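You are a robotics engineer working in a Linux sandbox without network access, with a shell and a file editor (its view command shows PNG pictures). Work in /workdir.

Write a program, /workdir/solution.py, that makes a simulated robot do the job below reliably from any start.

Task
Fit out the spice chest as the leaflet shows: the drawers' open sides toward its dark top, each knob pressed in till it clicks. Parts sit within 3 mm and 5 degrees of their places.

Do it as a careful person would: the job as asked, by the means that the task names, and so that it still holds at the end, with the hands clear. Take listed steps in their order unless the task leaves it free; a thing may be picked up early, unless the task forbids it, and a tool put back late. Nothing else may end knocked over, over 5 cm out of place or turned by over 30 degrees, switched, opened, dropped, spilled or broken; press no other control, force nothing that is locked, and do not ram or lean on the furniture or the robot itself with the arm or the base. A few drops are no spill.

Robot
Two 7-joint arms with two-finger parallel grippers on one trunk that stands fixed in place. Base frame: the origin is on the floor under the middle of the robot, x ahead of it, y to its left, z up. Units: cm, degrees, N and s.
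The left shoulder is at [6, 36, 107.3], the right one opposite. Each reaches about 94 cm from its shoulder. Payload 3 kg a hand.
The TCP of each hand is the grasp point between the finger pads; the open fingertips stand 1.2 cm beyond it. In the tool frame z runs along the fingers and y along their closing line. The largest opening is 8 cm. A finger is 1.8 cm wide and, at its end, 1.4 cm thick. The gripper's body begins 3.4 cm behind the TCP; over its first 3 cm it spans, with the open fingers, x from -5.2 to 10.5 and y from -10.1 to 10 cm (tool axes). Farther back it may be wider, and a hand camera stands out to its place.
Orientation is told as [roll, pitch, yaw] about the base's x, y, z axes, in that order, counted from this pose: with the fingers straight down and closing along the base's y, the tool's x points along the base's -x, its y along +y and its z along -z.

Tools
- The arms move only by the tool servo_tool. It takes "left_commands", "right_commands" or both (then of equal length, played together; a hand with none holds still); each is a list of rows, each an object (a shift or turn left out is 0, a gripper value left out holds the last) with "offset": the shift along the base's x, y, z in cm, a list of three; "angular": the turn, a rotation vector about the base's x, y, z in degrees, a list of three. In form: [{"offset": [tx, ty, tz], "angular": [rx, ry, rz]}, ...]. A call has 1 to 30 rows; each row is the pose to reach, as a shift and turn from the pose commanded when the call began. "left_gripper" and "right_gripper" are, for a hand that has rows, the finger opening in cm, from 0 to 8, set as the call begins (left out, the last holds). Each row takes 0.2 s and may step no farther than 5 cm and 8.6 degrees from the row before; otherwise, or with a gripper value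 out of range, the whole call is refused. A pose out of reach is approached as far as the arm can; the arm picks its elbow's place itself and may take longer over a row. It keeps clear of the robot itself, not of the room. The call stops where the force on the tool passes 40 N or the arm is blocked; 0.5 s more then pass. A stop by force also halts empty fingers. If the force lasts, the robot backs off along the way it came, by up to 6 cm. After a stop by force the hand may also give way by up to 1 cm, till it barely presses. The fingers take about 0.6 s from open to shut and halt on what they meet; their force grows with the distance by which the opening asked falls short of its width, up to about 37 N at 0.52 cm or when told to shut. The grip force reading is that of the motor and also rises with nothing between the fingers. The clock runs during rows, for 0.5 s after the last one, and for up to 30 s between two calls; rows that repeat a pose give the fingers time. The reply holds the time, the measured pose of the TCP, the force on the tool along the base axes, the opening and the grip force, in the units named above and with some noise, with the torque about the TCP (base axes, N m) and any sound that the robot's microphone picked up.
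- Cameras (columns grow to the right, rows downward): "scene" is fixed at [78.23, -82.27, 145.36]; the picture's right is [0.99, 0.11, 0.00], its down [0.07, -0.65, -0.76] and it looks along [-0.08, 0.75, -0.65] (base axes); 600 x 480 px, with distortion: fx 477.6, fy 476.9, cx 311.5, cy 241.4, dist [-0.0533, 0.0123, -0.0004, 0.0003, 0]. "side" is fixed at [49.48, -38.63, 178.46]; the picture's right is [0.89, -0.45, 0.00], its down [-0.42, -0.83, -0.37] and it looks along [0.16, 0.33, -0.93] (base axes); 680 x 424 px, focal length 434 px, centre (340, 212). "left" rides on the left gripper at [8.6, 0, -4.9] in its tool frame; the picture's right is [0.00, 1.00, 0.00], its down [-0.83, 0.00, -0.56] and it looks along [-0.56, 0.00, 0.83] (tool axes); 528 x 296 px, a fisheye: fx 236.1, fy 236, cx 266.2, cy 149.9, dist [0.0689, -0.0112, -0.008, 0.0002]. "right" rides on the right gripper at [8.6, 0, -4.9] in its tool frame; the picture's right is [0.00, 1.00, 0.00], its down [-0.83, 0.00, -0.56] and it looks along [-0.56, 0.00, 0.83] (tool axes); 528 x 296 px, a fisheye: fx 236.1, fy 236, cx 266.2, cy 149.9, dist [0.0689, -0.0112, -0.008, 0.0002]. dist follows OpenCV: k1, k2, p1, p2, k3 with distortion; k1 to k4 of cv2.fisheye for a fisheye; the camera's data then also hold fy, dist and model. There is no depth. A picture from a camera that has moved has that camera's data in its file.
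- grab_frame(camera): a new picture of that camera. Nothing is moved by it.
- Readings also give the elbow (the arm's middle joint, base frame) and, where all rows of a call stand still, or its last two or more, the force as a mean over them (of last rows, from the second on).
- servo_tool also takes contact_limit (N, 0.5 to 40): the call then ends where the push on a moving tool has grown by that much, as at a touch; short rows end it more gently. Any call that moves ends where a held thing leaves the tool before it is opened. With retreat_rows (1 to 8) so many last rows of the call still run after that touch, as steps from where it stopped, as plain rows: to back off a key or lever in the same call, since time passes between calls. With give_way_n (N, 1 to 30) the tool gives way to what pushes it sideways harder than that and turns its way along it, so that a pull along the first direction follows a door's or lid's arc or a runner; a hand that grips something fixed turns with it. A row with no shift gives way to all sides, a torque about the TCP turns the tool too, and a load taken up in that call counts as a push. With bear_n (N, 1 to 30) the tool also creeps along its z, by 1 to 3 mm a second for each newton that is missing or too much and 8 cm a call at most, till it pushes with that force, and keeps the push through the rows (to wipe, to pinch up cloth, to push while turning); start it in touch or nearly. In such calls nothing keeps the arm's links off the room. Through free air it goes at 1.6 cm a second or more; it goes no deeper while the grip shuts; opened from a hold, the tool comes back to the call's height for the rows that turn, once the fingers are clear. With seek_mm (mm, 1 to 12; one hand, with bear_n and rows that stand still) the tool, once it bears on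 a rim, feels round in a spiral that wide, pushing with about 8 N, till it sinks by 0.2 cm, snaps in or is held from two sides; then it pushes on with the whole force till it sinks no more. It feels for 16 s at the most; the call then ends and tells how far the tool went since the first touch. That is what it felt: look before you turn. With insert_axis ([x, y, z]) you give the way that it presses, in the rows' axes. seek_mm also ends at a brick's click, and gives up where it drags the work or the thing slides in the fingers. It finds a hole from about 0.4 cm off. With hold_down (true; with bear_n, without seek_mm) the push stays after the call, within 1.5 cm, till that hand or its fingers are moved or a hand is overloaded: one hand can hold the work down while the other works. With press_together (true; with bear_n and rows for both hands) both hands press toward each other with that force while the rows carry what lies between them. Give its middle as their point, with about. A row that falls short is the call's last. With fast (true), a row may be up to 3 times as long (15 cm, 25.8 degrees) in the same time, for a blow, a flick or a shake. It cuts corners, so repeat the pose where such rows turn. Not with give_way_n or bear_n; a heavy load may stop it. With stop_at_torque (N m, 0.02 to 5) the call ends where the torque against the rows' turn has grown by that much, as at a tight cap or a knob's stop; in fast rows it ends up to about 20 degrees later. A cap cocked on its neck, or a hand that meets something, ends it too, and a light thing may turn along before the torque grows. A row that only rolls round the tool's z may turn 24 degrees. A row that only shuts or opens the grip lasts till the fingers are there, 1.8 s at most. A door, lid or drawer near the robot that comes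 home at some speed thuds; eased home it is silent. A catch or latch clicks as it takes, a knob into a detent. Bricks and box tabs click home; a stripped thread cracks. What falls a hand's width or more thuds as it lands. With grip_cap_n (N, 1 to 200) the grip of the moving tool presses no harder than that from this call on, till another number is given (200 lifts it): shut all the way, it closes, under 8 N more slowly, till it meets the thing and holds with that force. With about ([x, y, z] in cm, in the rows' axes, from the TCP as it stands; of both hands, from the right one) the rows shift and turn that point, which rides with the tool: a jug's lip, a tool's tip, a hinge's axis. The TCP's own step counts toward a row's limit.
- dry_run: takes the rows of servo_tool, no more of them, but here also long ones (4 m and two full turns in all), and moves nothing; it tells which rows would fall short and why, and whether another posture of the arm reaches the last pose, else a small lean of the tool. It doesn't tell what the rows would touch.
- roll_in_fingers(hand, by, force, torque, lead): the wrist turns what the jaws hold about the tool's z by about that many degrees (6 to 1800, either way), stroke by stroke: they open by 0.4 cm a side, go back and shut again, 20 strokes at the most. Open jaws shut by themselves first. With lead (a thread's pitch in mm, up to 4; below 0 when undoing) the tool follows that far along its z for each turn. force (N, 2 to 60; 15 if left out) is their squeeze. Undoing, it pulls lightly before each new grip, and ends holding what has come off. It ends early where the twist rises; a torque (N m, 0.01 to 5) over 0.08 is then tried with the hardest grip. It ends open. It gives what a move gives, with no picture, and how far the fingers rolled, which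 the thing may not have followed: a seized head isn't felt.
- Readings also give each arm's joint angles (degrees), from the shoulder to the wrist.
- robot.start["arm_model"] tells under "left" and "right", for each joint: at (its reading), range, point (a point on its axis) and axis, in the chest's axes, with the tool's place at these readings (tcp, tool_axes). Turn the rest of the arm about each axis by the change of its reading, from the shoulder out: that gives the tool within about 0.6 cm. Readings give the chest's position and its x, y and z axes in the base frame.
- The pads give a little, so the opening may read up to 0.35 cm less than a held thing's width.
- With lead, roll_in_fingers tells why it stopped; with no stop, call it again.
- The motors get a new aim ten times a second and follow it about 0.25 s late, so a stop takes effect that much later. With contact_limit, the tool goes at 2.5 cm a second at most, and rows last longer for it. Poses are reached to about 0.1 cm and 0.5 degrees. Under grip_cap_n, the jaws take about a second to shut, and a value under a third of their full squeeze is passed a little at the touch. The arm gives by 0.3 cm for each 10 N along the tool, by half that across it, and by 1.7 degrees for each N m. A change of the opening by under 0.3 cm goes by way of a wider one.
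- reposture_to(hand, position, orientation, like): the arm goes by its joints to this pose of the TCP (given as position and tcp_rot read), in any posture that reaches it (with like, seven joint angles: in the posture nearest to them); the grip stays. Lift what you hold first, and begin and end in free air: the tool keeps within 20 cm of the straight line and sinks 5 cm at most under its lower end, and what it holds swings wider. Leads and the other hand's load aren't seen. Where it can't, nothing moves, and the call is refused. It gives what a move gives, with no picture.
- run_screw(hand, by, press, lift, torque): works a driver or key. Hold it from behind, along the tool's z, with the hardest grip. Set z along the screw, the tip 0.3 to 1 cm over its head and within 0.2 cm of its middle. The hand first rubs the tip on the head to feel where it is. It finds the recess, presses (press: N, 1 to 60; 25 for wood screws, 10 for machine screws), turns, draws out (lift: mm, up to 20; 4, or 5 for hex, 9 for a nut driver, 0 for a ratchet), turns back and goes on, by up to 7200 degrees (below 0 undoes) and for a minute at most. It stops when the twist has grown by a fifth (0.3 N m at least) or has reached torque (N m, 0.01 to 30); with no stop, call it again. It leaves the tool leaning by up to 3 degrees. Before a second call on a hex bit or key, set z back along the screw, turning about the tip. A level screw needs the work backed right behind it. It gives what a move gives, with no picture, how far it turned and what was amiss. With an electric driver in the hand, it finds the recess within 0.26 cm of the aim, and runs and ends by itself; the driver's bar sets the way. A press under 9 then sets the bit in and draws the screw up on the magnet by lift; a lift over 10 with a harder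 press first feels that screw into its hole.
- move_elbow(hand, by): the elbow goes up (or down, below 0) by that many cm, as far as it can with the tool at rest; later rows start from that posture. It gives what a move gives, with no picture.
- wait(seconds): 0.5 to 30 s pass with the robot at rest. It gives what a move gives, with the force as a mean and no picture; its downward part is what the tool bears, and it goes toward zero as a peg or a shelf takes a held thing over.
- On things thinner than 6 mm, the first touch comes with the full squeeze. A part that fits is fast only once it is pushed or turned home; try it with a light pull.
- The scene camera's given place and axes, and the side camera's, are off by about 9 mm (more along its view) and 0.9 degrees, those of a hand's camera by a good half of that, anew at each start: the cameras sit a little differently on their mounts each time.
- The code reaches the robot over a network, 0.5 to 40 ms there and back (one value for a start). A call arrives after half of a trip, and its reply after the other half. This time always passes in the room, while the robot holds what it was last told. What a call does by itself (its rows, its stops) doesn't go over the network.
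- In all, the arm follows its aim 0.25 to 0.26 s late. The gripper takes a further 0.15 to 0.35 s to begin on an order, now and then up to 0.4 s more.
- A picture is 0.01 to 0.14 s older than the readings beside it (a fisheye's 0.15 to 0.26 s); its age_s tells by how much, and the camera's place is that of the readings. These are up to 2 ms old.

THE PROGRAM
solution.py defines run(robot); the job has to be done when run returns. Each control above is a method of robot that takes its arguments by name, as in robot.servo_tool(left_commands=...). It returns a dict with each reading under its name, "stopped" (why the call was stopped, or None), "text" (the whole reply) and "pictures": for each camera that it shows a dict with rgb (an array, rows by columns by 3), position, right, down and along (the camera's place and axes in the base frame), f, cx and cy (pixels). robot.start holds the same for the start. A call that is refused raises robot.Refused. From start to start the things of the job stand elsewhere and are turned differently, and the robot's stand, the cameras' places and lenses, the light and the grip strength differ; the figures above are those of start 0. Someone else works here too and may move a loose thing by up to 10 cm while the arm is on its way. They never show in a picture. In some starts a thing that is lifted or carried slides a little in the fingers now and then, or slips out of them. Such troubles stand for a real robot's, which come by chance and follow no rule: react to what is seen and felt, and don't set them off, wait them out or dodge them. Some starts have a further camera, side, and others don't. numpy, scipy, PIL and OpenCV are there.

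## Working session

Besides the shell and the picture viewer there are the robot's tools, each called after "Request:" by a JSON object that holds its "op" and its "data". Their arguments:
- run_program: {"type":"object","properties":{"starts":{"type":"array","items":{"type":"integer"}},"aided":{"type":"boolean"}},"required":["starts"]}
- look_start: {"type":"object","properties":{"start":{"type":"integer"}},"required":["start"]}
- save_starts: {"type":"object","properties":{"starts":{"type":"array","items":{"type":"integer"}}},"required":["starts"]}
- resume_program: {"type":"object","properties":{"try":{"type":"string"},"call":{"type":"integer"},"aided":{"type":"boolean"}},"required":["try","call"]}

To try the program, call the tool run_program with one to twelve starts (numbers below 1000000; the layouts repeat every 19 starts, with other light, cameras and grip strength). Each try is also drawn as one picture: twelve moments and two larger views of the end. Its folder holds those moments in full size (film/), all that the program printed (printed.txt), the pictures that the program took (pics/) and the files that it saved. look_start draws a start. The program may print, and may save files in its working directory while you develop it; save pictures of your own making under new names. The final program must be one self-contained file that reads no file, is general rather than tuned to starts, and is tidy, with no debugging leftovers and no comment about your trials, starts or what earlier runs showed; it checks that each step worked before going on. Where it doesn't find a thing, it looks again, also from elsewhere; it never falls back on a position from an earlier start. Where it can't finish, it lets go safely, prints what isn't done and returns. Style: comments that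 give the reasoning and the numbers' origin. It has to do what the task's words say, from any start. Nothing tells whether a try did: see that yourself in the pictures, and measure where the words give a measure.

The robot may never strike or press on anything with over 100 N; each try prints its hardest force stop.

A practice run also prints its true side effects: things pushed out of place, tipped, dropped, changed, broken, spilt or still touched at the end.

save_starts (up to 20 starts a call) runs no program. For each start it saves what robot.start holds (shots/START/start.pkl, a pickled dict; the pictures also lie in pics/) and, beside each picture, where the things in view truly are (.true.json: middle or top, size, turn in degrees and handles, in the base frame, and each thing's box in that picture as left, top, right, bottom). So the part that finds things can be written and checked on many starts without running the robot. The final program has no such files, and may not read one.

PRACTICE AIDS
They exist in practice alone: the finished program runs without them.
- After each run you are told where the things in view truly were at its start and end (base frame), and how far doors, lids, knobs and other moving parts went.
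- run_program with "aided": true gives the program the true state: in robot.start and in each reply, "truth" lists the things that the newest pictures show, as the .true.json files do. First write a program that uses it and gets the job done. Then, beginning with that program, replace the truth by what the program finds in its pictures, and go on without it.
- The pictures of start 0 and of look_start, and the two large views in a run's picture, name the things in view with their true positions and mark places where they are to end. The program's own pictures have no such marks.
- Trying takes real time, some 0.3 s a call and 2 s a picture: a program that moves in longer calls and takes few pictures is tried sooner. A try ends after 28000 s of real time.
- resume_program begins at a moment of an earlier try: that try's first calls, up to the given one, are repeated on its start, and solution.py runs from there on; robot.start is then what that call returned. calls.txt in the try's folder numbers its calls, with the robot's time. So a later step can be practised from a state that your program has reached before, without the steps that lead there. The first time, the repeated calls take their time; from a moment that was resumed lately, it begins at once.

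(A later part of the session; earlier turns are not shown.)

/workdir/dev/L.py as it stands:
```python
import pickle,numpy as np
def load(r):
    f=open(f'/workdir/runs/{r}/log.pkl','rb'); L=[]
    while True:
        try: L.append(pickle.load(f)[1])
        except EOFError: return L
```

```bash
cd /workdir; cat dev/dbg.py dev/mock.py dev/mock.sh dev/ed.py dev/ev.sh dev/lg.sh; cat tmp/bend.py; cat tmp/h.py
```

```text
# ---- development helpers
import pickle, time, traceback, os, resource
np.set_printoptions(precision=2,suppress=True,linewidth=200,legacy='1.25')
LOG=open('log.txt','w')
def log(*a): print(*a,file=LOG,flush=True)
KIND={'spice chest case':'case','one-groove shelf':'lower shelf','two-groove shelf':'upper shelf','divider':'divider','small drawer':'small drawer','wide drawer':'wide drawer','drawer knob':'knob','knob rack':'rack','shelf rest':'rest'}
class Spy:
    def __init__(s,r): s.r=r; s.start=r.start; s.Refused=r.Refused; s.last=r.start; s.n=0; s.np=0; s.f=open('log.pkl','wb'); s.truth=[]
    def __getattr__(s,name):
        def f(**k):
            out=getattr(s.r,name)(**k); s.n+=1
            if name=='grab_frame':
                p={a:b for a,b in out['pictures'][k['camera']].items() if a!='rgb'}; s.truth=out.get('truth',[])
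                s.dump('pic',dict(n=s.n,i=s.np,side=k['camera'],read={a:b for a,b in s.last.items() if a not in('pictures','truth')},pic=p,truth=s.truth,state=state()))
                log(f'#{s.n} pic {s.np}',k['camera']); s.np+=1
            elif name=='dry_run': log(f'#{s.n} dry',out['text'][:300])
            else:
                s.last=out
                hs=[h for h in('left','right') if h+'_commands' in k or k.get('hand')==h]; k={a:b for a,b in k.items() if a!='hand'}
                ex=[l[:150] for l in out['text'].split('\n') if not l.startswith(('hardest','stops so','left_','right_','chest','time','left joints','right joints'))]
                for h in hs:
                    log(f"#{s.n} {out['time']:.1f} {h[0]} n{len(k.get(h+'_commands',[]))}",{a[-7:]:(round(b,1) if isinstance(b,float) else b) for a,b in k.items() if 'commands' not in a} or '',np.array(out[h+'_position']),np.array(out[h+'_tcp_rot']),'F',np.array(out[h+'_force']),'o',out[h+'_opening'],*(['ELBOW',out['left_elbow']] if out['left_elbow'][1]>42 else []),ex or '')
            return out
        return f
    def dump(s,*a): pickle.dump(a,s.f); s.f.flush()
JOB=SPY=None
def state():
    if JOB is None: return None
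    return dict(things=[(t.kind,t.pose.copy(),t.lost,t.signs.copy(),t.place if t.host else None) for t in JOB.things],drawn=JOB.drawn.copy(),front=JOB.front,walls=JOB.walls,
      hands={h.side:dict(mount=h.camera.mount.copy(),bench=h.camera.bench,held=JOB.things.index(h.held) if h.held else None,hold=h.hold,width=h.width) for h in JOB.hands})
def six(T): return np.r_[T[:3,3],turn_between(np.eye(4),T)]
def brief(a):
    if isinstance(a,Thing): return f'{a.kind}@{a.middle.round(1)}'
    if isinstance(a,Hand): return a.side
    if isinstance(a,Plan): return f'{a.hand.side} {brief(a.thing)} cost {a.cost:.1f} w {a.width:.1f} at {(a.thing.pose@a.pick)[:3,3]} {tool_angles(a.hand.side,a.thing.pose@a.pick).round()}'
    if isinstance(a,np.ndarray): return str(a[:3,3]) if a.shape==(4,4) else str(a) if a.size<7 else ''
    if isinstance(a,(float,np.floating)): return f'{a:.2f}'
    if isinstance(a,(bool,np.bool_,int,str)): return str(a)
    return ''
def trace(cls,name,before=False):
    f=getattr(cls,name)
    def g(s,*a,**k):
        if before: log('>>',name,*map(brief,a))
        p=a[0].pose if a and isinstance(a[0],Thing) else None
        h=a[0].hold if name=='gauge' else None; c=s.case.pose
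        try: r=f(s,*a,**k)
        except Mishap as m:
            if not hasattr(m,'told'): m.told=1; log('!! MISHAP',name,m,m.place)
            raise
        x=''
        if p is not None: x=f'moved {(a[0].pose-p)[:2,3]} {wrapped(yaw_of(a[0].pose)-yaw_of(p)):.1f}'
        if h is not None:
            t=a[0].held; d=np.r_[to_world(a[0].hold,t.centre)-to_world(h,t.centre),turn_between(h,a[0].hold)]
            x=f'hold {d} case {(s.case.pose-c)[:2,3]} {wrapped(yaw_of(s.case.pose)-yaw_of(c)):.1f} in case {six(inverse(s.case.pose)@t.pose)[:3]}'
        if not before or r is not None: log('<<',name,*([] if before else map(brief,a)),'=',brief(r),x)
        return r
    setattr(cls,name,g)
for n in ('hand_over','grasp','insert','put_down','review','slide','uncover','drag','advance','inspect'): trace(Job,n,True)
for n in ('confirm','gauge','press','watch','enter','lower'): trace(Job,n)
def stock(tag):
    log('STOCK',tag,*[f"{''.join(w[0] for w in t.kind.split())}{'?' if t.lost else ''}({t.middle[0]:.1f},{t.middle[1]:.1f},{yaw_of(t.pose):.0f}{'' if tilt_of(t.pose)<1 else ',t%d'%tilt_of(t.pose)}){t.signs.round() if t.signs.any() else ''}" for t in JOB.standing])
_tf=Job.tell_faces
def tf(s,v): _tf(s,v); stock('')
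Job.tell_faces=tf
def run(robot):
    global JOB,SPY
    SPY=Spy(robot); JOB=Job(SPY)
    try: prepare(JOB); JOB.work()
    except Exception: log(traceback.format_exc()); print('CRASH',traceback.format_exc()[-300:])
    try: JOB.finish()
    except Exception: log(traceback.format_exc()); print('CRASH',traceback.format_exc()[-300:])
    log('END',[t.kind for t in JOB.all(*STEPS) if not t.host],'cpu',round(time.process_time()),'MB',resource.getrusage(0).ru_maxrss//1024)
START=int(os.getcwd().split('start')[-1])
def prepare(j): pass
def restore(j,run,pic):
    f=open(f'/workdir/runs/{run}/log.pkl','rb')
    while True:
        k,p=pickle.load(f)
        if k=='pic' and p['i']==pic: break
    st=p['state']; j.front,j.walls,j.drawn=st['front'],walls_at(st['walls'][1,3,1]-st['walls'][1,4,1]),st['drawn']
    for t,(k,T,lost,signs,place) in zip(j.things,st['things']):
        t.pose,t.lost,t.signs,t.place=T,lost,signs,place; t.host=j.case if place is not None else None; t.home=place is not None
    for h in j.hands:
        d=st['hands'][h.side]; h.camera.mount[:]=d['mount']; h.camera.bench=d['bench']; h.hold,h.width=d['hold'],d['width']; h.held=None if d['held'] is None else j.things[d['held']]
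exec(open('/workdir/dev/lib.py').read())
Ls=pickle.load(open('/workdir/dev/layouts.pkl','rb'))
def short(t): return ''.join(w[0] for w in t.kind.split())
class Mock:
    class Refused(Exception): pass
    def __init__(s,k):
        st=pickle.load(open(f'/workdir/shots/{k%19}/start.pkl','rb')); s.T={h:tool_of(st,h) for h in('left','right')}; s.o={'left':8.,'right':8.}; s.t=0; s.w=0; s.n=0; s.start=s.reply(); s.notes=[]
    def reply(s):
        r={'text':'','stopped':None,'time':s.t}
        for h in s.T:
            r[h+'_position']=s.T[h][:3,3].copy(); r[h+'_tcp_rot']=Rotation.from_matrix((s.T[h]@DOWNWARD)[:3,:3]).as_euler('xyz',degrees=True); r[h+'_force']=[0,0,0]; r[h+'_opening']=s.o[h]; r[h+'_elbow']=SHOULDER[h]+30*UP
        return r
    def move_elbow(s,**k): return s.reply()
    def wait(s,seconds): s.t+=seconds; return s.reply()
    def servo_tool(s,**k):
        s.n+=1
        for h in s.T:
            if h+'_commands' in k:
                T0=s.T[h]; prev=T0
                if h+'_gripper' in k: s.o[h]=k[h+'_gripper'] or s.w; s.w=0
                for r in k[h+'_commands']:
                    T=pose(T0[:3,3]+r['offset'],r['angular']); T[:3,:3]=T[:3,:3]@T0[:3,:3]; s.t+=.2
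                    assert np.linalg.norm(T[:3,3]-prev[:3,3])<5 and np.linalg.norm(turn_between(prev,T))<8.6
                    if stretch(h,T)>71.9: s.notes.append(f'stretch{stretch(h,T):.1f}')
                    if abs(posture(h,T)[1])>162: s.notes.append(f'roll{posture(h,T)[1]:.0f}')
                    prev=T
                s.T[h]=T; s.t+=.5
        return s.reply()
def layout(k):
    th=truth_things([Ls[k%19]])
    if not any(t.kind=='rest' for t in th):
        u=[t for t in th if t.kind=='upper shelf'][0]; th.append(Thing('rest',shifted(u.pose,-.7*UP)))
    if k>=19:   # perturbed copies
        rng=np.random.default_rng(k)
        for t in th:
            if t.kind in('case','knob') or 'drawer' in t.kind:
                for _ in range(30):
                    p=t.pose; t.pose=shifted(p@level_pose(0,0,0,rng.uniform(-180,180) if t.kind!='case' else rng.choice([0,0,90,-90,180])+rng.uniform(-30,30)),np.r_[rng.uniform(-6,6,2),0])
                    if gaps(solids(t.bounds,t.pose)[None],np.concatenate([solids(o.bounds,o.pose) for o in th if o is not t]))[0]>1.5 and t.corners[:,0].min()>53.5 and min(np.linalg.norm(t.middle-SHOULDER[s]) for s in SHOULDER)<93.5 and (t.kind!='case' or t.middle[0]<84): break
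                    t.pose=p
    return th
class MJ(Job):
    def survey(s):
        for t in layout(s.k):
            m=[x for x in s.all(t.kind) if x.lost][0]; m.pose,m.lost=t.pose,False
        for h in s.hands: s.park(h)
        s.front,left=pickle.load(open('/workdir/dev/edges.pkl','rb'))[s.k%19]; s.walls=walls_at(left-.5)
    def confirm(s,*a): return 1
    def gauge(s,*a): return 1
    def review(s,p): pass
    def press(s,h,p): p.home=True
    def inspect(s): pass
    def pinch(s,plan,ready):
        h=plan.hand; T=plan.thing.pose@plan.pick; sk=np.linalg.norm(turn_between(plan.pick,plan.grip)); ln=posture(h.side,T)[2]
        s.out.append(('=>' if h.other.held else '')+f'{h.side[0].upper()}{short(plan.thing)}'+(f'{ln:.0f}°' if ln>1 else '')+(f'sk{sk:.0f}' if sk>1 else '')+('x' if plan.width>6.9 else '')+(f'({plan.cost:.1f})' if plan.cost>3 else ''))
        s.robot.w=plan.width; Job.pinch(s,plan,ready)
    def drag(s,t):
        m=t.middle; ok=Job.drag(s,t)
        if ok:
            s.out.append(f'drag{(t.middle-m)[:2].round()}'); t.lost=False
            if gaps(solids(t.bounds,t.bedded()[0])[None],s.obstacles(t))[0]>-.1: t.pose=t.bedded()[0]
        return ok
    def put_down(s,h,g): s.out.append(f'>[{g[0,3]:.0f},{g[1,3]:.0f}'+(' '+'xyz'[np.abs(g[2,:3]).argmax()]+str(round(tilt_of(g))) if tilt_of(g)>1 else '')+']'); Job.put_down(s,h,g)
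    def slide(s,b,r,sh):
        ok=Job.slide(s,b,r,sh)
        if ok: s.out.append(f'~{b.kind}[{sh[0]:.0f},{sh[1]:.0f}]')
        return ok
    def watch(s,*a):
        w=Job.watch(s,*a)
        if not w: s.out.append('nw')
        return w
Hand.look=lambda s:s.read(s.robot.wait(.6))
if __name__=='__main__':
  for k in eval(sys.argv[1]):
    r=Mock(k); j=MJ(r); j.k=k; j.robot=r; j.out=[]; t0=time.time()
    import builtins; seen=[]
    def print(*a):
        j.out.append('!'+str(a[0])); seen.append(1)
        if len(seen)>3: raise KeyboardInterrupt
    try: j.work()
    except KeyboardInterrupt: pass
    builtins.print(k,'OK' if all(t.host for t in j.all(*STEPS)) else 'FAIL',f'cpu{time.time()-t0:.0f} t{r.t:.0f} n{r.n}',' '.join(j.out),sorted(set(r.notes))[::3] or '',flush=True)
#!/bin/bash
cd /workdir; (python3 dev/mock.py "list($1)[::2]" > tmp/m0.txt 2>&1 & python3 dev/mock.py "list($1)[1::2]" > tmp/m1.txt 2>&1; wait); cat tmp/m0.txt tmp/m1.txt | sort -s -n -k1,1
def sub(f,a,b,n=1):
    f='/workdir/src/'+[x for x in __import__('os').listdir('/workdir/src') if x.startswith(f)][0]
    s=open(f).read(); assert s.count(a)>=1,(f,a); open(f,'w').write(s.replace(a,b) if n==0 else s.replace(a,b,n))
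def cut(f,a,b,new):
    f='/workdir/src/'+[x for x in __import__('os').listdir('/workdir/src') if x.startswith(f)][0]
    s=open(f).read(); i=s.index(a); j=s.index(b,i+1) if b else len(s); open(f,'w').write(s[:i]+new+s[j:])
#!/bin/bash
# ev.sh run pattern before after : events only
grep -E "^>>|MISHAP|INJECT|^<< (confirm|press|enter|lower)" /workdir/runs/$1/log.txt | sed 's/  */ /g; s/\[ /[/g; s/ \]/]/g' | grep -v "^<< ${SKIP:-confirm}" | grep -B$3 -A$4 -m${5:-1} -E -- "$2" | cut -c1-${W:-150}
#!/bin/bash
# lg.sh run pattern before after
grep -v " pic " /workdir/runs/$1/log.txt | sed "s/'hardest press[^']*',* *//; s/'stops so far[^']*',* *//; s/the force on the tool changed.*/touch/; s/ \[\]$//; s/  */ /g; s/\[ /[/g; s/ \]/]/g" | grep -B$3 -A$4 -m${5:-1} -E -- "$2" | cut -c1-${W:-190}
exec(open('/workdir/dev/lib.py').read()); exec(open('/workdir/dev/L.py').read())
def bend(side,tools):
    line=posture(side,tools)[0]-SHOULDER[side]; length=np.linalg.norm(line,axis=-1,keepdims=True); line=line/length
    angle=np.arccos(np.clip((length**2+FOREARM**2-UPPER_ARM**2)/(2*length*FOREARM),-1,1))+CRANK
    above=unit(UP-line*line[...,2:])
    return np.degrees(np.arcsin(-((np.sin(angle)*line+np.cos(angle)*above)*tools[...,:3,2]).sum(axis=-1)))
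rows=[]
for r in sorted(glob.glob('/workdir/runs/0[12][04-79]_*'))[1:]:
    r=os.path.basename(r)
    for p in load(r):
        if 'side' not in p: continue
        s=p['side']; rd=p['read']; T=tool_of(rd,s); sw=np.degrees(swivel_of(s,T,np.array(rd[s+'_elbow']))); q=np.radians(rd[s+'_joint angles'])
        rows.append([bend(s,T),np.degrees(np.arcsin(np.sin(q[5])*np.cos(q[4]))),sw,*np.degrees(q[4:6]),posture(s,T)[2]])
R=np.array(rows); m=np.abs(R[:,2])<11
for lo,hi in((-50,-10),(-10,0),(0,5),(5,10),(10,20),(20,35),(35,60)):
    k=m&(R[:,0]>=lo)&(R[:,0]<hi)
    if k.any(): print(lo,hi,k.sum(),np.percentile(R[k,1]-R[k,0],[0,50,100]).round(1))
print(R[R[:,0]<8].round())
import sys; sys.argv=sys.argv[:1]
exec(open('/workdir/dev/mock3.py').read())
st=[p for p in load('020_start68') if p['n']==496][0]['state']
j=from_state(st); d=[t for t in j.standing if not t.upright][0]
_way=j.way
def way(h,target,opening):
    r=_way(h,target,opening)
    if r is None:
        arm=h.other.solids()[0]; b=h.solids([target],opening)[0]
        builtins.print('noway',h.side,target[:3,3],tool_angles(h.side,target),'other',h.other.tool[:3,3],tool_angles(h.other.side,h.other.tool))
        builtins.print([gaps(h.solids([raised(h.side,target,z)],opening),arm)[0].round(1) for z in (0,92,94,97,100,104,110)])
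        builtins.print(gaps(b[:,None],arm).round(1),gaps(arm[:,None],b).round(1))
    return r
j.way=way
j.hands[1].failures+=[tool_pose((76.14,-23.98,78.32),81)]*3
go(j,'68')
```

```bash
cd /workdir; cat dev/rp.py dev/lib.py dev/show.py dev/mock2.py dev/mock3.py dev/inj.py; cat tmp/sk.py; ls; ls tries | tail -30
```

```text
exec(open('/workdir/dev/lib.py').read()); exec(open('/workdir/dev/L.py').read())
def replay(r,extra=False):
    L=load(r); P=[p for p in L if 'n' in p]
    fs=sorted((f for f in glob.glob(f'/workdir/runs/{r}/pics/*.png') if not os.path.basename(f).startswith('000')),key=lambda f:int(os.path.basename(f).split('_')[0]))
    for p,f in zip(P,fs[len(fs)-len(P):]): p['file']=f; assert p['side'] in f
    return (P,[p for p in L if 'n' not in p]) if extra else P
def view_at(p,st=None):
    st=st or p['state']; h=p['side']; o='left' if h=='right' else 'right'; R=p['read']
    c=Camera(); c.mount[:]=st['hands'][h]['mount']; c.bench=st['hands'][h]['bench']
    pic=dict(p['pic'],rgb=cv2.imread(p['file'])[...,::-1])
    return View(pic,c,(tool_of(R,h),R[h+'_opening']),(tool_of(R,o),R[o+'_opening']))
def things_at(st):
    out=[]
    for k,T,lost,signs,place in st['things']:
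        t=Thing(k,T); t.lost=lost; t.signs=signs.copy(); t.place=place; out.append(t)
    for t in out:
        if t.place is not None: t.host=out[0]
    return out
import os
os.environ['OMP_NUM_THREADS']='1'; os.environ['OPENBLAS_NUM_THREADS']='1'
import glob,pickle,time,sys
for f in sorted(glob.glob('/workdir/src/*.py')): exec(compile(open(f).read(),f,'exec'))
np.set_printoptions(precision=3,suppress=True,linewidth=200)
RUNS=[f'004_start{i}' for i in (0,1,3,7,8,18)]+[f'005_start{i}' for i in (2,5,6,9,10,11,12,13,14,15,16,17)]
def tool_of(l,h):
    T=np.eye(4); T[:3,:3]=Rotation.from_euler('xyz',l[h+'_tcp_rot'],degrees=True).as_matrix()@np.diag([-1.,1,-1]); T[:3,3]=l[h+'_position']; return T
def mkview(l,r,mounts):
    h=list(r['pictures'])[0]
    o='left' if h=='right' else 'right'
    return View(r['pictures'][h],mounts[h],(tool_of(l,h),l[h+'_opening']),(tool_of(l,o),l[o+'_opening']))
KIND={'spice chest case':'case','one-groove shelf':'lower shelf','two-groove shelf':'upper shelf','divider':'divider','small drawer':'small drawer','wide drawer':'wide drawer','drawer knob':'knob','knob rack':'rack','shelf rest':'rest'}
def truth_things(lists):
    th={}
    for L in lists:
        for t in L:
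            if t['name'] in KIND: th[(t['name'],tuple(t['centre']))]=t
    out=[]
    for t in th.values():
        x=Thing(KIND[t['name']],level_pose(*t['centre'][:2],t['foot_top_z'][0],t['yaw'])); x.t=t; out.append(x)
    return out
def survey(run):
    L=pickle.load(open(f'/workdir/runs/{run}/log.pkl','rb'))
    mounts={'left':Camera(),'right':Camera()}
    E=L[1:17] if not run.startswith('002') else L
    return [mkview(l,r,mounts) for l,r in E],truth_things([r['truth'] for l,r in E]),mounts,L
def draw(v,things,scene=None,s=2):
    im=cv2.resize(v.image[...,::-1].copy(),None,fx=s,fy=s,interpolation=cv2.INTER_CUBIC)
    for tr in traces_of(things,[v],scene or things):
        tr.snap(1.2)
        for p,o,w in zip(v.pixels(to_world(tr.thing.pose,tr.points)),tr.offset,tr.weight):
            cv2.circle(im,tuple(np.round(((p+.5)*s-.5)*16).astype(int)),16,(0,255,0) if abs(o)<.9 and w>.3 else (0,0,255),-1,cv2.LINE_AA,4)
    return im
def sheet(ims,out,n=2):
    h=max(i.shape[0] for i in ims); w=max(i.shape[1] for i in ims)
    ims=[cv2.copyMakeBorder(i,0,h-i.shape[0],0,w-i.shape[1],cv2.BORDER_CONSTANT) for i in ims]
    while len(ims)%n: ims.append(ims[0]*0)
    cv2.imwrite('/workdir/tmp/'+out,np.vstack([np.hstack(ims[i:i+n]) for i in range(0,len(ims),n)]))
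def calibrated(run):
    views,th,m,L=survey(run); M=pickle.load(open('/workdir/dev/mounts.pkl','rb'))[run]
    for k in m: m[k].mount[:]=M[k][0]; m[k].bench=M[k][1]
    for v in views: v.update()
    return views,th,m,L
def ortho(v,frame,half,z,res=0.04):
    g=np.dstack(np.meshgrid(np.arange(-half[0],half[0],res),np.arange(half[1],-half[1],-res),[z]))
    return v.colours(v.pixels(to_world(frame,g))).astype(np.uint8)[...,::-1]
def scatter(x,y,c,title,W=420,H=330):
    im=np.full((H,W,3),255,np.uint8); X=30+(x-x.min())/np.ptp(x)*(W-40); Y=H-20-(y-y.min())/np.ptp(y)*(H-45)
    col=cv2.applyColorMap((255*(c-c.min())/np.ptp(c)).astype(np.uint8)[:,None],cv2.COLORMAP_JET)[:,0]
    for t in np.linspace(0,1,6):
        cv2.putText(im,f'{x.min()+t*np.ptp(x):.0f}',(int(20+t*(W-45)),H-4),0,.38,(0,0,0)); cv2.putText(im,f'{y.min()+t*np.ptp(y):.0f}',(0,int(H-18-t*(H-45))),0,.38,(0,0,0))
    for a,b,k in zip(X,Y,col): cv2.circle(im,(int(a),int(b)),2,tuple(map(int,k)),-1)
    cv2.putText(im,f'{title} [{c.min():.0f}..{c.max():.0f}]',(30,12),0,.42,(0,0,0)); return im
# show.py run pic[,pic..] [x y z half]: pictures with the believed things drawn in
exec(open('/workdir/dev/rp.py').read())
P={p['i']:p for p in replay(sys.argv[1])}; ims=[]
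def crop(v,c,size=400,half=13):
    z=unit(c-v.eye); x=unit(np.cross(z,UP+[1e-3,0,0])); y=np.cross(z,x); g=np.linspace(-half,half,size)
    return v.colours(v.pixels(c+g[None,:,None]*x+g[:,None,None]*y)).astype(np.uint8)[...,::-1].copy()
for i in map(int,sys.argv[2].split(',')):
    v=view_at(P[i]); th=[t for t in things_at(P[i]['state']) if not t.lost]
    ims.append(crop(v,np.array(sys.argv[3:6],float),half=float(sys.argv[6])) if len(sys.argv)>3 else draw(v,th))
sheet(ims,'a.png',min(len(ims),3 if len(sys.argv)>3 else 2))
__name__='x'; exec(open('/workdir/dev/mock.py').read())
import builtins
D=pickle.load(open('/workdir/dev/drops0.pkl','rb'))+pickle.load(open('/workdir/dev/drops1.pkl','rb'))
print=builtins.print
for name,sc,idx,front,walls in D[int(sys.argv[1])::2]:
    if sys.argv[2:] and name not in sys.argv[2:]: continue
    r=Mock(int(name[:2])); j=MJ(r); j.robot=r; j.out=[]; t0=time.time()
    kn=sc[idx][0]=='knob'
    if kn: sc=[(k,p if k in('case','knob','rest','rack') else pose((0,0,0))) for k,p in sc]
    j.things=[Thing(k,p) for k,p in sc]; j.case=j.things[0]; j.rest=j.all('rest')[0]; j.front,j.walls=front,walls_at(walls[1,3,1]-walls[1,4,1]); t=j.things[idx]
    if abs(t.pose[2,2])>.99 and t.corners[:,2].min()<TABLE+1 and (t.kind in BOARDS or t.pose[2,2]>0): continue
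    for h in j.hands: j.park(h)
    t.bed_down()
    st=f'{name} {t.kind} up{t.pose[2,:3].round(1)} low {t.corners[:,2].min()-TABLE:.1f}'
    try:
        for _ in range(7):
            if not j.regrasp(t): j.out.append('STUCK'); break
            if t.lost: j.out.append(str(t.middle.round())); break
            if t.pose[2,2]**2>.999 and (t.kind in BOARDS or t.pose[2,2]>0): break
    except Mishap as m: j.out.append('!'+str(m))
    print(st,f'cpu{time.time()-t0:.0f}',' '.join(j.out),sorted(set(r.notes))[::3] or '',flush=True)
# recover from states taken from real logs: mock3.py run:pic ...
__name__='x'; exec(open('/workdir/dev/mock.py').read()); exec(open('/workdir/dev/L.py').read())
import builtins
def from_state(st,k=0):
    r=Mock(k); j=MJ(r); j.robot=r; j.out=[]; j.front,j.walls,j.drawn=st['front'],walls_at(st['walls'][1,3,1]-st['walls'][1,4,1]),st['drawn'].copy()
    for t,(kind,T,lost,signs,place) in zip(j.things,st['things']):
        t.pose,t.lost,t.place=T.copy(),False,place; t.host=j.case if place is not None else None; t.home=place is not None
    for h in j.hands: j.park(h)
    return j
def go(j,name,t=None):
    global print
    t0=time.time(); seen=[]; t=t or [t for t in j.standing if not t.upright][0]; j.dropped=t
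    st=f'{name} {short(t)} {t.middle.round()} up{t.pose[2,:3].round(1)}'.replace('  ',' ')
    def print(*a):
        j.out.append('!'+str(a[0])[9:40]); seen.append(1)
        if len(seen)>2: raise KeyboardInterrupt
    def press(h,p):
        p.home=True
        if p is t: raise KeyboardInterrupt
    j.press=press
    try: j.work()
    except KeyboardInterrupt: pass
    builtins.print('OK' if t.home else 'FAIL',st,f'cpu{time.time()-t0:.0f}',' '.join(j.out),sorted(set(j.robot.notes))[::3] or '',flush=True)
if sys.argv[1:] and ':' in sys.argv[1]:
  for a in sys.argv[1:]:
    run,i=a.split(':'); go(from_state([p for p in load(run) if p.get('i')==int(i)][0]['state']),a)
RNG=np.random.default_rng(START)
DROPS={'lower shelf':[1],'upper shelf':[1],'divider':[1,1],'small drawer':[0,1,0,1],'wide drawer':[1],'knob':[1,0,1,0,1]}
SEEN=set(); _ins=Job.insert; _play=Hand.play; Hand.armed=False
def ins(s,h,place):
    t=h.held; n=sum(x.home for x in s.all(t.kind))
    if (t.kind,n) not in SEEN: SEEN.add((t.kind,n)); h.armed=DROPS[t.kind][n]
    return _ins(s,h,place)
def play(s,poses,opening=None,**o):
    if s.armed and s.held and not o:
        s.armed=False; k=min(int(RNG.integers(0,6)),max(0,len(poses)-4)); t=s.held; log('INJECT',t.kind,k,len(poses))
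        if k: _play(s,poses[:k])
        s.held=None; _play(s,poses[k:k+5],opening=min(8,s.width+1)); s.held=t; s.width=99
        s.read(s.reply)
    return _play(s,poses,opening,**o)
Job.insert=ins; Hand.play=play
exec(open('/workdir/dev/rp.py').read())
def test(r,a,b):
    P={p['i']:p for p in replay(r)}; st=P[a]['state']; views=[view_at(P[i],st) for i in (a,b)]; views[1].slack=5*SHAKE
    th=things_at(st); h=st['hands'][P[a]['side']]; part=th[h['held']]; tool=views[0].tool; start=tool@h['hold']; sc=[t for t in th if not t.lost]
    for name,play,spans in (('plain',PLAY,[]),('search',PLAY,[(0.9,0,0.9,0,9,0)]),('loose',PLAY+[0,.1,0,6,0,1],[]),('loose2',PLAY+[0,.1,0,6,0,1],[(0,0,0.9,9,9,0)]),('loose3',PLAY+[0,.1,0,6,0,1],[(0.9,0,0.9,9,9,0)])):
        part.pose=start; t0=time.time()
        for v in views: v.shake[:]=0; v.update()
        for s in spans: align(Freedom(part,tool,play),views,sc,s)
        fit([Freedom(part,tool,play),sliding(th[0],.3,1)],views,sc,(3,2,1.2,1))
        print(r,a,name,f'{support(part,views,sc)[0]:.2f}',(inverse(tool)@part.pose-h['hold'])[:3,3].round(2),turn_between(h['hold'],inverse(tool)@part.pose).round(1),f'{time.time()-t0:.1f}')
    return [draw(v,[part],sc) for v in views]
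for a in (70,72,74,76): ims=test('017_start58',a,a+1)
sheet(ims,'a.png',1)
crop.py
dev
mk.sh
old
pics
runs
shots
solution.py
src
start0
tmpls: cannot access 'tries': No such file or directory
```

```bash
cd /workdir; python3 tmp/bend.py 2>&1 | tail -40; W=170 dev/ev.sh 020_start71 "MISHAP" 14 6
```

```text
 [  6.   7.   2.  18.   7.  30.]
 [  8.  12.  -2.  57.  23.  37.]
 [  8.  12.  -2.  57.  23.  37.]
 [  6.   9.  -8. -53.  16.  30.]
 [  5.  14. -11. -51.  23.  45.]
 [  2.  13. -13. -52.  22.  45.]
 [  4.  14. -14. -52.  23.  45.]
 [  6.  15. -11. -52.  25.  45.]
 [  7.   9.  -7.  51.  15.  15.]
 [-11. -11.   5.  -9. -11.  31.]
 [-17. -17.   5. -11. -17.  31.]
 [  5.   5.  12.   2.   5.  30.]
 [-17. -14.  -1. -45. -19.  38.]
 [-23. -20.  -5. -35. -25.  38.]
 [  5.  12. -52.  39.  16.  37.]
 [  7.   8.  -7.  39.  10.  30.]
 [ -7.  -7.   1.  -6.  -7.  31.]
 [-13. -13.   1.  -8. -13.  31.]
 [  4.  12. -78.  64.  28.  45.]
 [  7.   8.   1. -26.   9.  30.]
 [-23. -23.   6.   8. -23.  45.]
 [  8.   9.  -6. -14.   9.  23.]
 [  2.   3.  -8. -13.   3.  22.]
 [ -7.  -6. -10.  19.  -6.  37.]
 [ -8.   2.  -3. -81.  17.  45.]
 [-14. -12.   7.  29. -14.  45.]
 [-24. -23.  14. -25. -26.  45.]
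 [-29. -29.  18. -21. -31.  45.]
 [-21. -18.  -7.  42. -25.  45.]
 [-18. -14.  -2.  45. -20.  45.]
 [ -1.  -0.  14.  -8.  -0.  30.]
 [ -4.  -3.  16.  -7.  -3.  30.]
 [-13. -13.   4. -16. -13.  31.]
 [-19. -19.   3. -10. -20.  31.]
 [ -8.  18. -21. 125. -32.  45.]
 [  5.  12.   2. -64.  28.  38.]
 [  4.   4.  16. -18.   5.  45.]
 [  2.   3.  18. -19.   4.  45.]
 [ -7.  -6.   3. -22.  -7.  45.]
 [  2.   3. -10. -16.   3.  23.]]
>> grasp left lower shelf@[84.6 25.6 78.2] cost 1.3 w 0.8 at [84.6 25.59 81.1] [-7. -0. 93.]
>> insert left [0. -2.7 0.58]
<< enter left 7.00 0 = True 
<< lower left True = True 
<< press left lower shelf@[72. -3.2 78.1] = 
>> advance upper shelf
>> grasp left upper shelf@[78.5 25.4 78.2] cost 0.0 w 0.8 at [78.5 25.39 81.1] [0. 0. -87.]
>> insert left [-0. 2.7 0.58]
<< enter left 7.00 0 = True 
<< lower left True = True 
<< press left upper shelf@[66.6 -3. 78.1] = 
>> advance divider
>> grasp left divider@[72.4 28.2 78.2] cost 0.0 w 0.6 at [72.42 28.21 81.1] [0. -0. -87.]
>> insert left [-0. 5.4 0.58]
!! MISHAP insert the divider slipped out of the fingers [67.51 10.41 77.5]
>> review [67.51 10.41 77.5]
>> advance divider
>> hand_over divider@[69.3 10.4 74.3]
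>> drag divider@[69.3 10.4 74.3]
>> uncover divider@[69.3 10.4 74.3]
>> grasp right wide drawer@[70.6 -20.3 77.6] cost 1.0 w 4.5 at [70.62 -20.32 80.4] [-0. 0. -16.]
```

```bash
cd /workdir; cat src/40_find.py | sed -n 1,120p
```

```text
# ---------------------------------------------------------------------------------------------
# Finding things
# ---------------------------------------------------------------------------------------------
BENCH = np.array([[52.0, -58.0], [100.0, 58.0]])  # the part of the bench within the arms' reach
CELL = 0.2  # of the level slices; about two pixels of a camera 25 cm away


def woodiness(tint):
    """The bench is blue; red over blue is at least 0.5 higher on every wood of the kit."""
    return ramp(tint[..., 0] - tint[..., 2], 0.12, 0.35)


def redness(tint):
    """Red over green is about 0.48 on the drawer fronts and 0.26 on the pale wood."""
    return woodiness(tint) * ramp(tint[..., 0] - tint[..., 1], 0.3, 0.42)


def darkness(tint):
    """The knobs and the case's top are the only wood that is darker than the bench."""
    return woodiness(tint) * ramp(-tint.mean(axis=-1), -0.15, 0.15)


def learn_bench(views):
    """Most of the bench is bare, so its colour is that of the bluer half of what is seen on it."""
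    grid = np.array([[x, y, TABLE] for x in range(56, 94) for y in range(-54, 54)], float)
    for camera in {view.camera for view in views}:
        colours = []
        for view in views:
            if view.camera is camera:
                pixels = view.pixels(grid)
                colours.append(np.log(view.colours(pixels[None])[0] + 4)[view.covers(grid, pixels)])
        colours = np.vstack(colours)
        warmth = colours[:, 0] - colours[:, 2]
        camera.bench = np.median(colours[warmth < np.median(warmth)], axis=0)


class Slice:
    """The views laid over each other in a level plane.  Only what lies in that plane agrees."""

    def __init__(self, views, region, height):
        self.low, self.height = region[0], height
        axes = [np.arange(low, high, CELL) for low, high in region.T]
        self.grid = np.dstack(np.meshgrid(*axes, [height], indexing='ij')).astype(np.float32)
        shape = self.grid.shape[:2]
        total, self.wood, self.dark = np.full(shape, 0.05), np.zeros(shape), np.zeros(shape)
        self.edges = np.zeros(shape, np.complex64)  # strength, and twice the direction of the normal
        for view in views:
            start, end = (np.clip((view.eye[:2] + side * 36 - self.low) // CELL, 0, shape).astype(int) for side in (-1, 1))
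            if (end - start).min() < 3:
                continue
            window = np.s_[start[0]:end[0], start[1]:end[1]]
            points = self.grid[window]
            pixels = view.pixels(points)
            weight = view.covers(points.reshape(-1, 3), pixels.reshape(-1, 2)).reshape(points.shape[:2])
            weight = weight / (1 + (np.linalg.norm(points - view.eye, axis=2) / 32) ** 6)
            tint = view.tints(pixels)
            shade = tint.mean(axis=2, keepdims=True)
            channels = np.dstack([shade, 1.5 * (tint - shade)])
            slope = cv2.Sobel(channels, -1, 0, 1, scale=0.25) + 1j * cv2.Sobel(channels, -1, 1, 0, scale=0.25)
            doubled = (slope ** 2).sum(axis=2)
            size = np.abs(doubled) + 1e-9
            self.edges[window] += weight * ramp(np.sqrt(size), 0.05, 0.25) * doubled / size
            self.wood[window] += weight * woodiness(tint)
            self.dark[window] += weight * darkness(tint)
            total[window] += weight
        self.edges, self.wood, self.dark = self.edges / total, self.wood / total, self.dark / total
        self.seen = total

    def inside(self, things, margin):
        """The cells over or within those of the things that reach up to this plane."""
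        mask = np.zeros(self.wood.shape, np.uint8)
        for thing in things:
            if thing.corners[:, 2].max() > self.height - 0.5:
                cells = np.rint((thing.corners[:, :2] - self.low) / CELL).astype(np.int32)
                cv2.fillConvexPoly(mask, cv2.convexHull(cells[:, ::-1].copy()), 1)
        size = 2 * int(margin / CELL) + 1
        return cv2.dilate(mask, np.ones((size, size), np.uint8)) > 0

    def rectangles(self, half, known, count, stride=1, edge_weight=1.0):
        """The best places for a wooden rectangle with these half sides, as level poses."""
        taken = self.inside(known, 0.3)
        pad = int((np.hypot(*half) + 1.5) / CELL)
        edges, wood = np.pad(self.edges * ~taken, pad), np.pad(self.wood, pad)
        free = (self.wood > 0.75) & ~taken & (self.seen > 0.3)
        cells = np.argwhere(free[::stride, ::stride]) * stride
        if not len(cells):
            return []
        index = (cells + pad) @ [wood.shape[1], 1]
        along = np.linspace(-0.85, 0.85, 8)
        normals = np.repeat([[1, 0], [-1, 0], [0, 1], [0, -1]], len(along), axis=0)
        outline = (normals + np.abs(normals[:, ::-1]) * np.tile(along, 4)[:, None]) * half
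        share = np.sqrt(np.abs(normals[:, ::-1]) @ half)  # long sides count for more, but not for all
        share /= share.sum()
        step = min(7.5, np.degrees(1.5 * stride * CELL / max(half)))
        best, best_yaw = np.full(len(cells), -1.0), np.zeros(len(cells))
        for yaw in np.arange(0, 180, step):
            turn = level_pose(0, 0, 0, yaw)[:2, :2]

            def sample(field, points):
                return field.ravel()[index[:, None] + np.rint(points @ turn.T / CELL).astype(int) @ [wood.shape[1], 1]]

            directions = (normals @ turn.T @ [1, 1j]) ** 2
            score = edge_weight * (sample(edges, outline) @ (share * directions.conj())).real
            score += (sample(wood, outline - normals * np.minimum(half, 0.5)) - 0.6 * sample(wood, outline + 0.6 * normals)) @ share
            better = score > best
            best[better], best_yaw[better] = score[better], yaw
        found = []
        while len(found) < count and best.max() > 0:
            top = best.argmax()
            found.append(level_pose(*self.grid[tuple(cells[top])], best_yaw[top]))
            best[np.linalg.norm(cells - cells[top], axis=1) * CELL < max(2.0, min(half))] = -1
        return found


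def bench_edges(views):
    """The x of the bench's front edge and the y of its left end: where bare blue ends."""
    plane = Slice(views, np.array([[44.0, -30.0], [90.0, 78.0]]), TABLE)
    bare = (plane.wood < 0.3) & (plane.seen > 0.1)
    return plane.grid[bare.mean(axis=1) > 0.15, 0, 0].min(), plane.grid[0, bare.mean(axis=0) > 0.15, 1].max()
```

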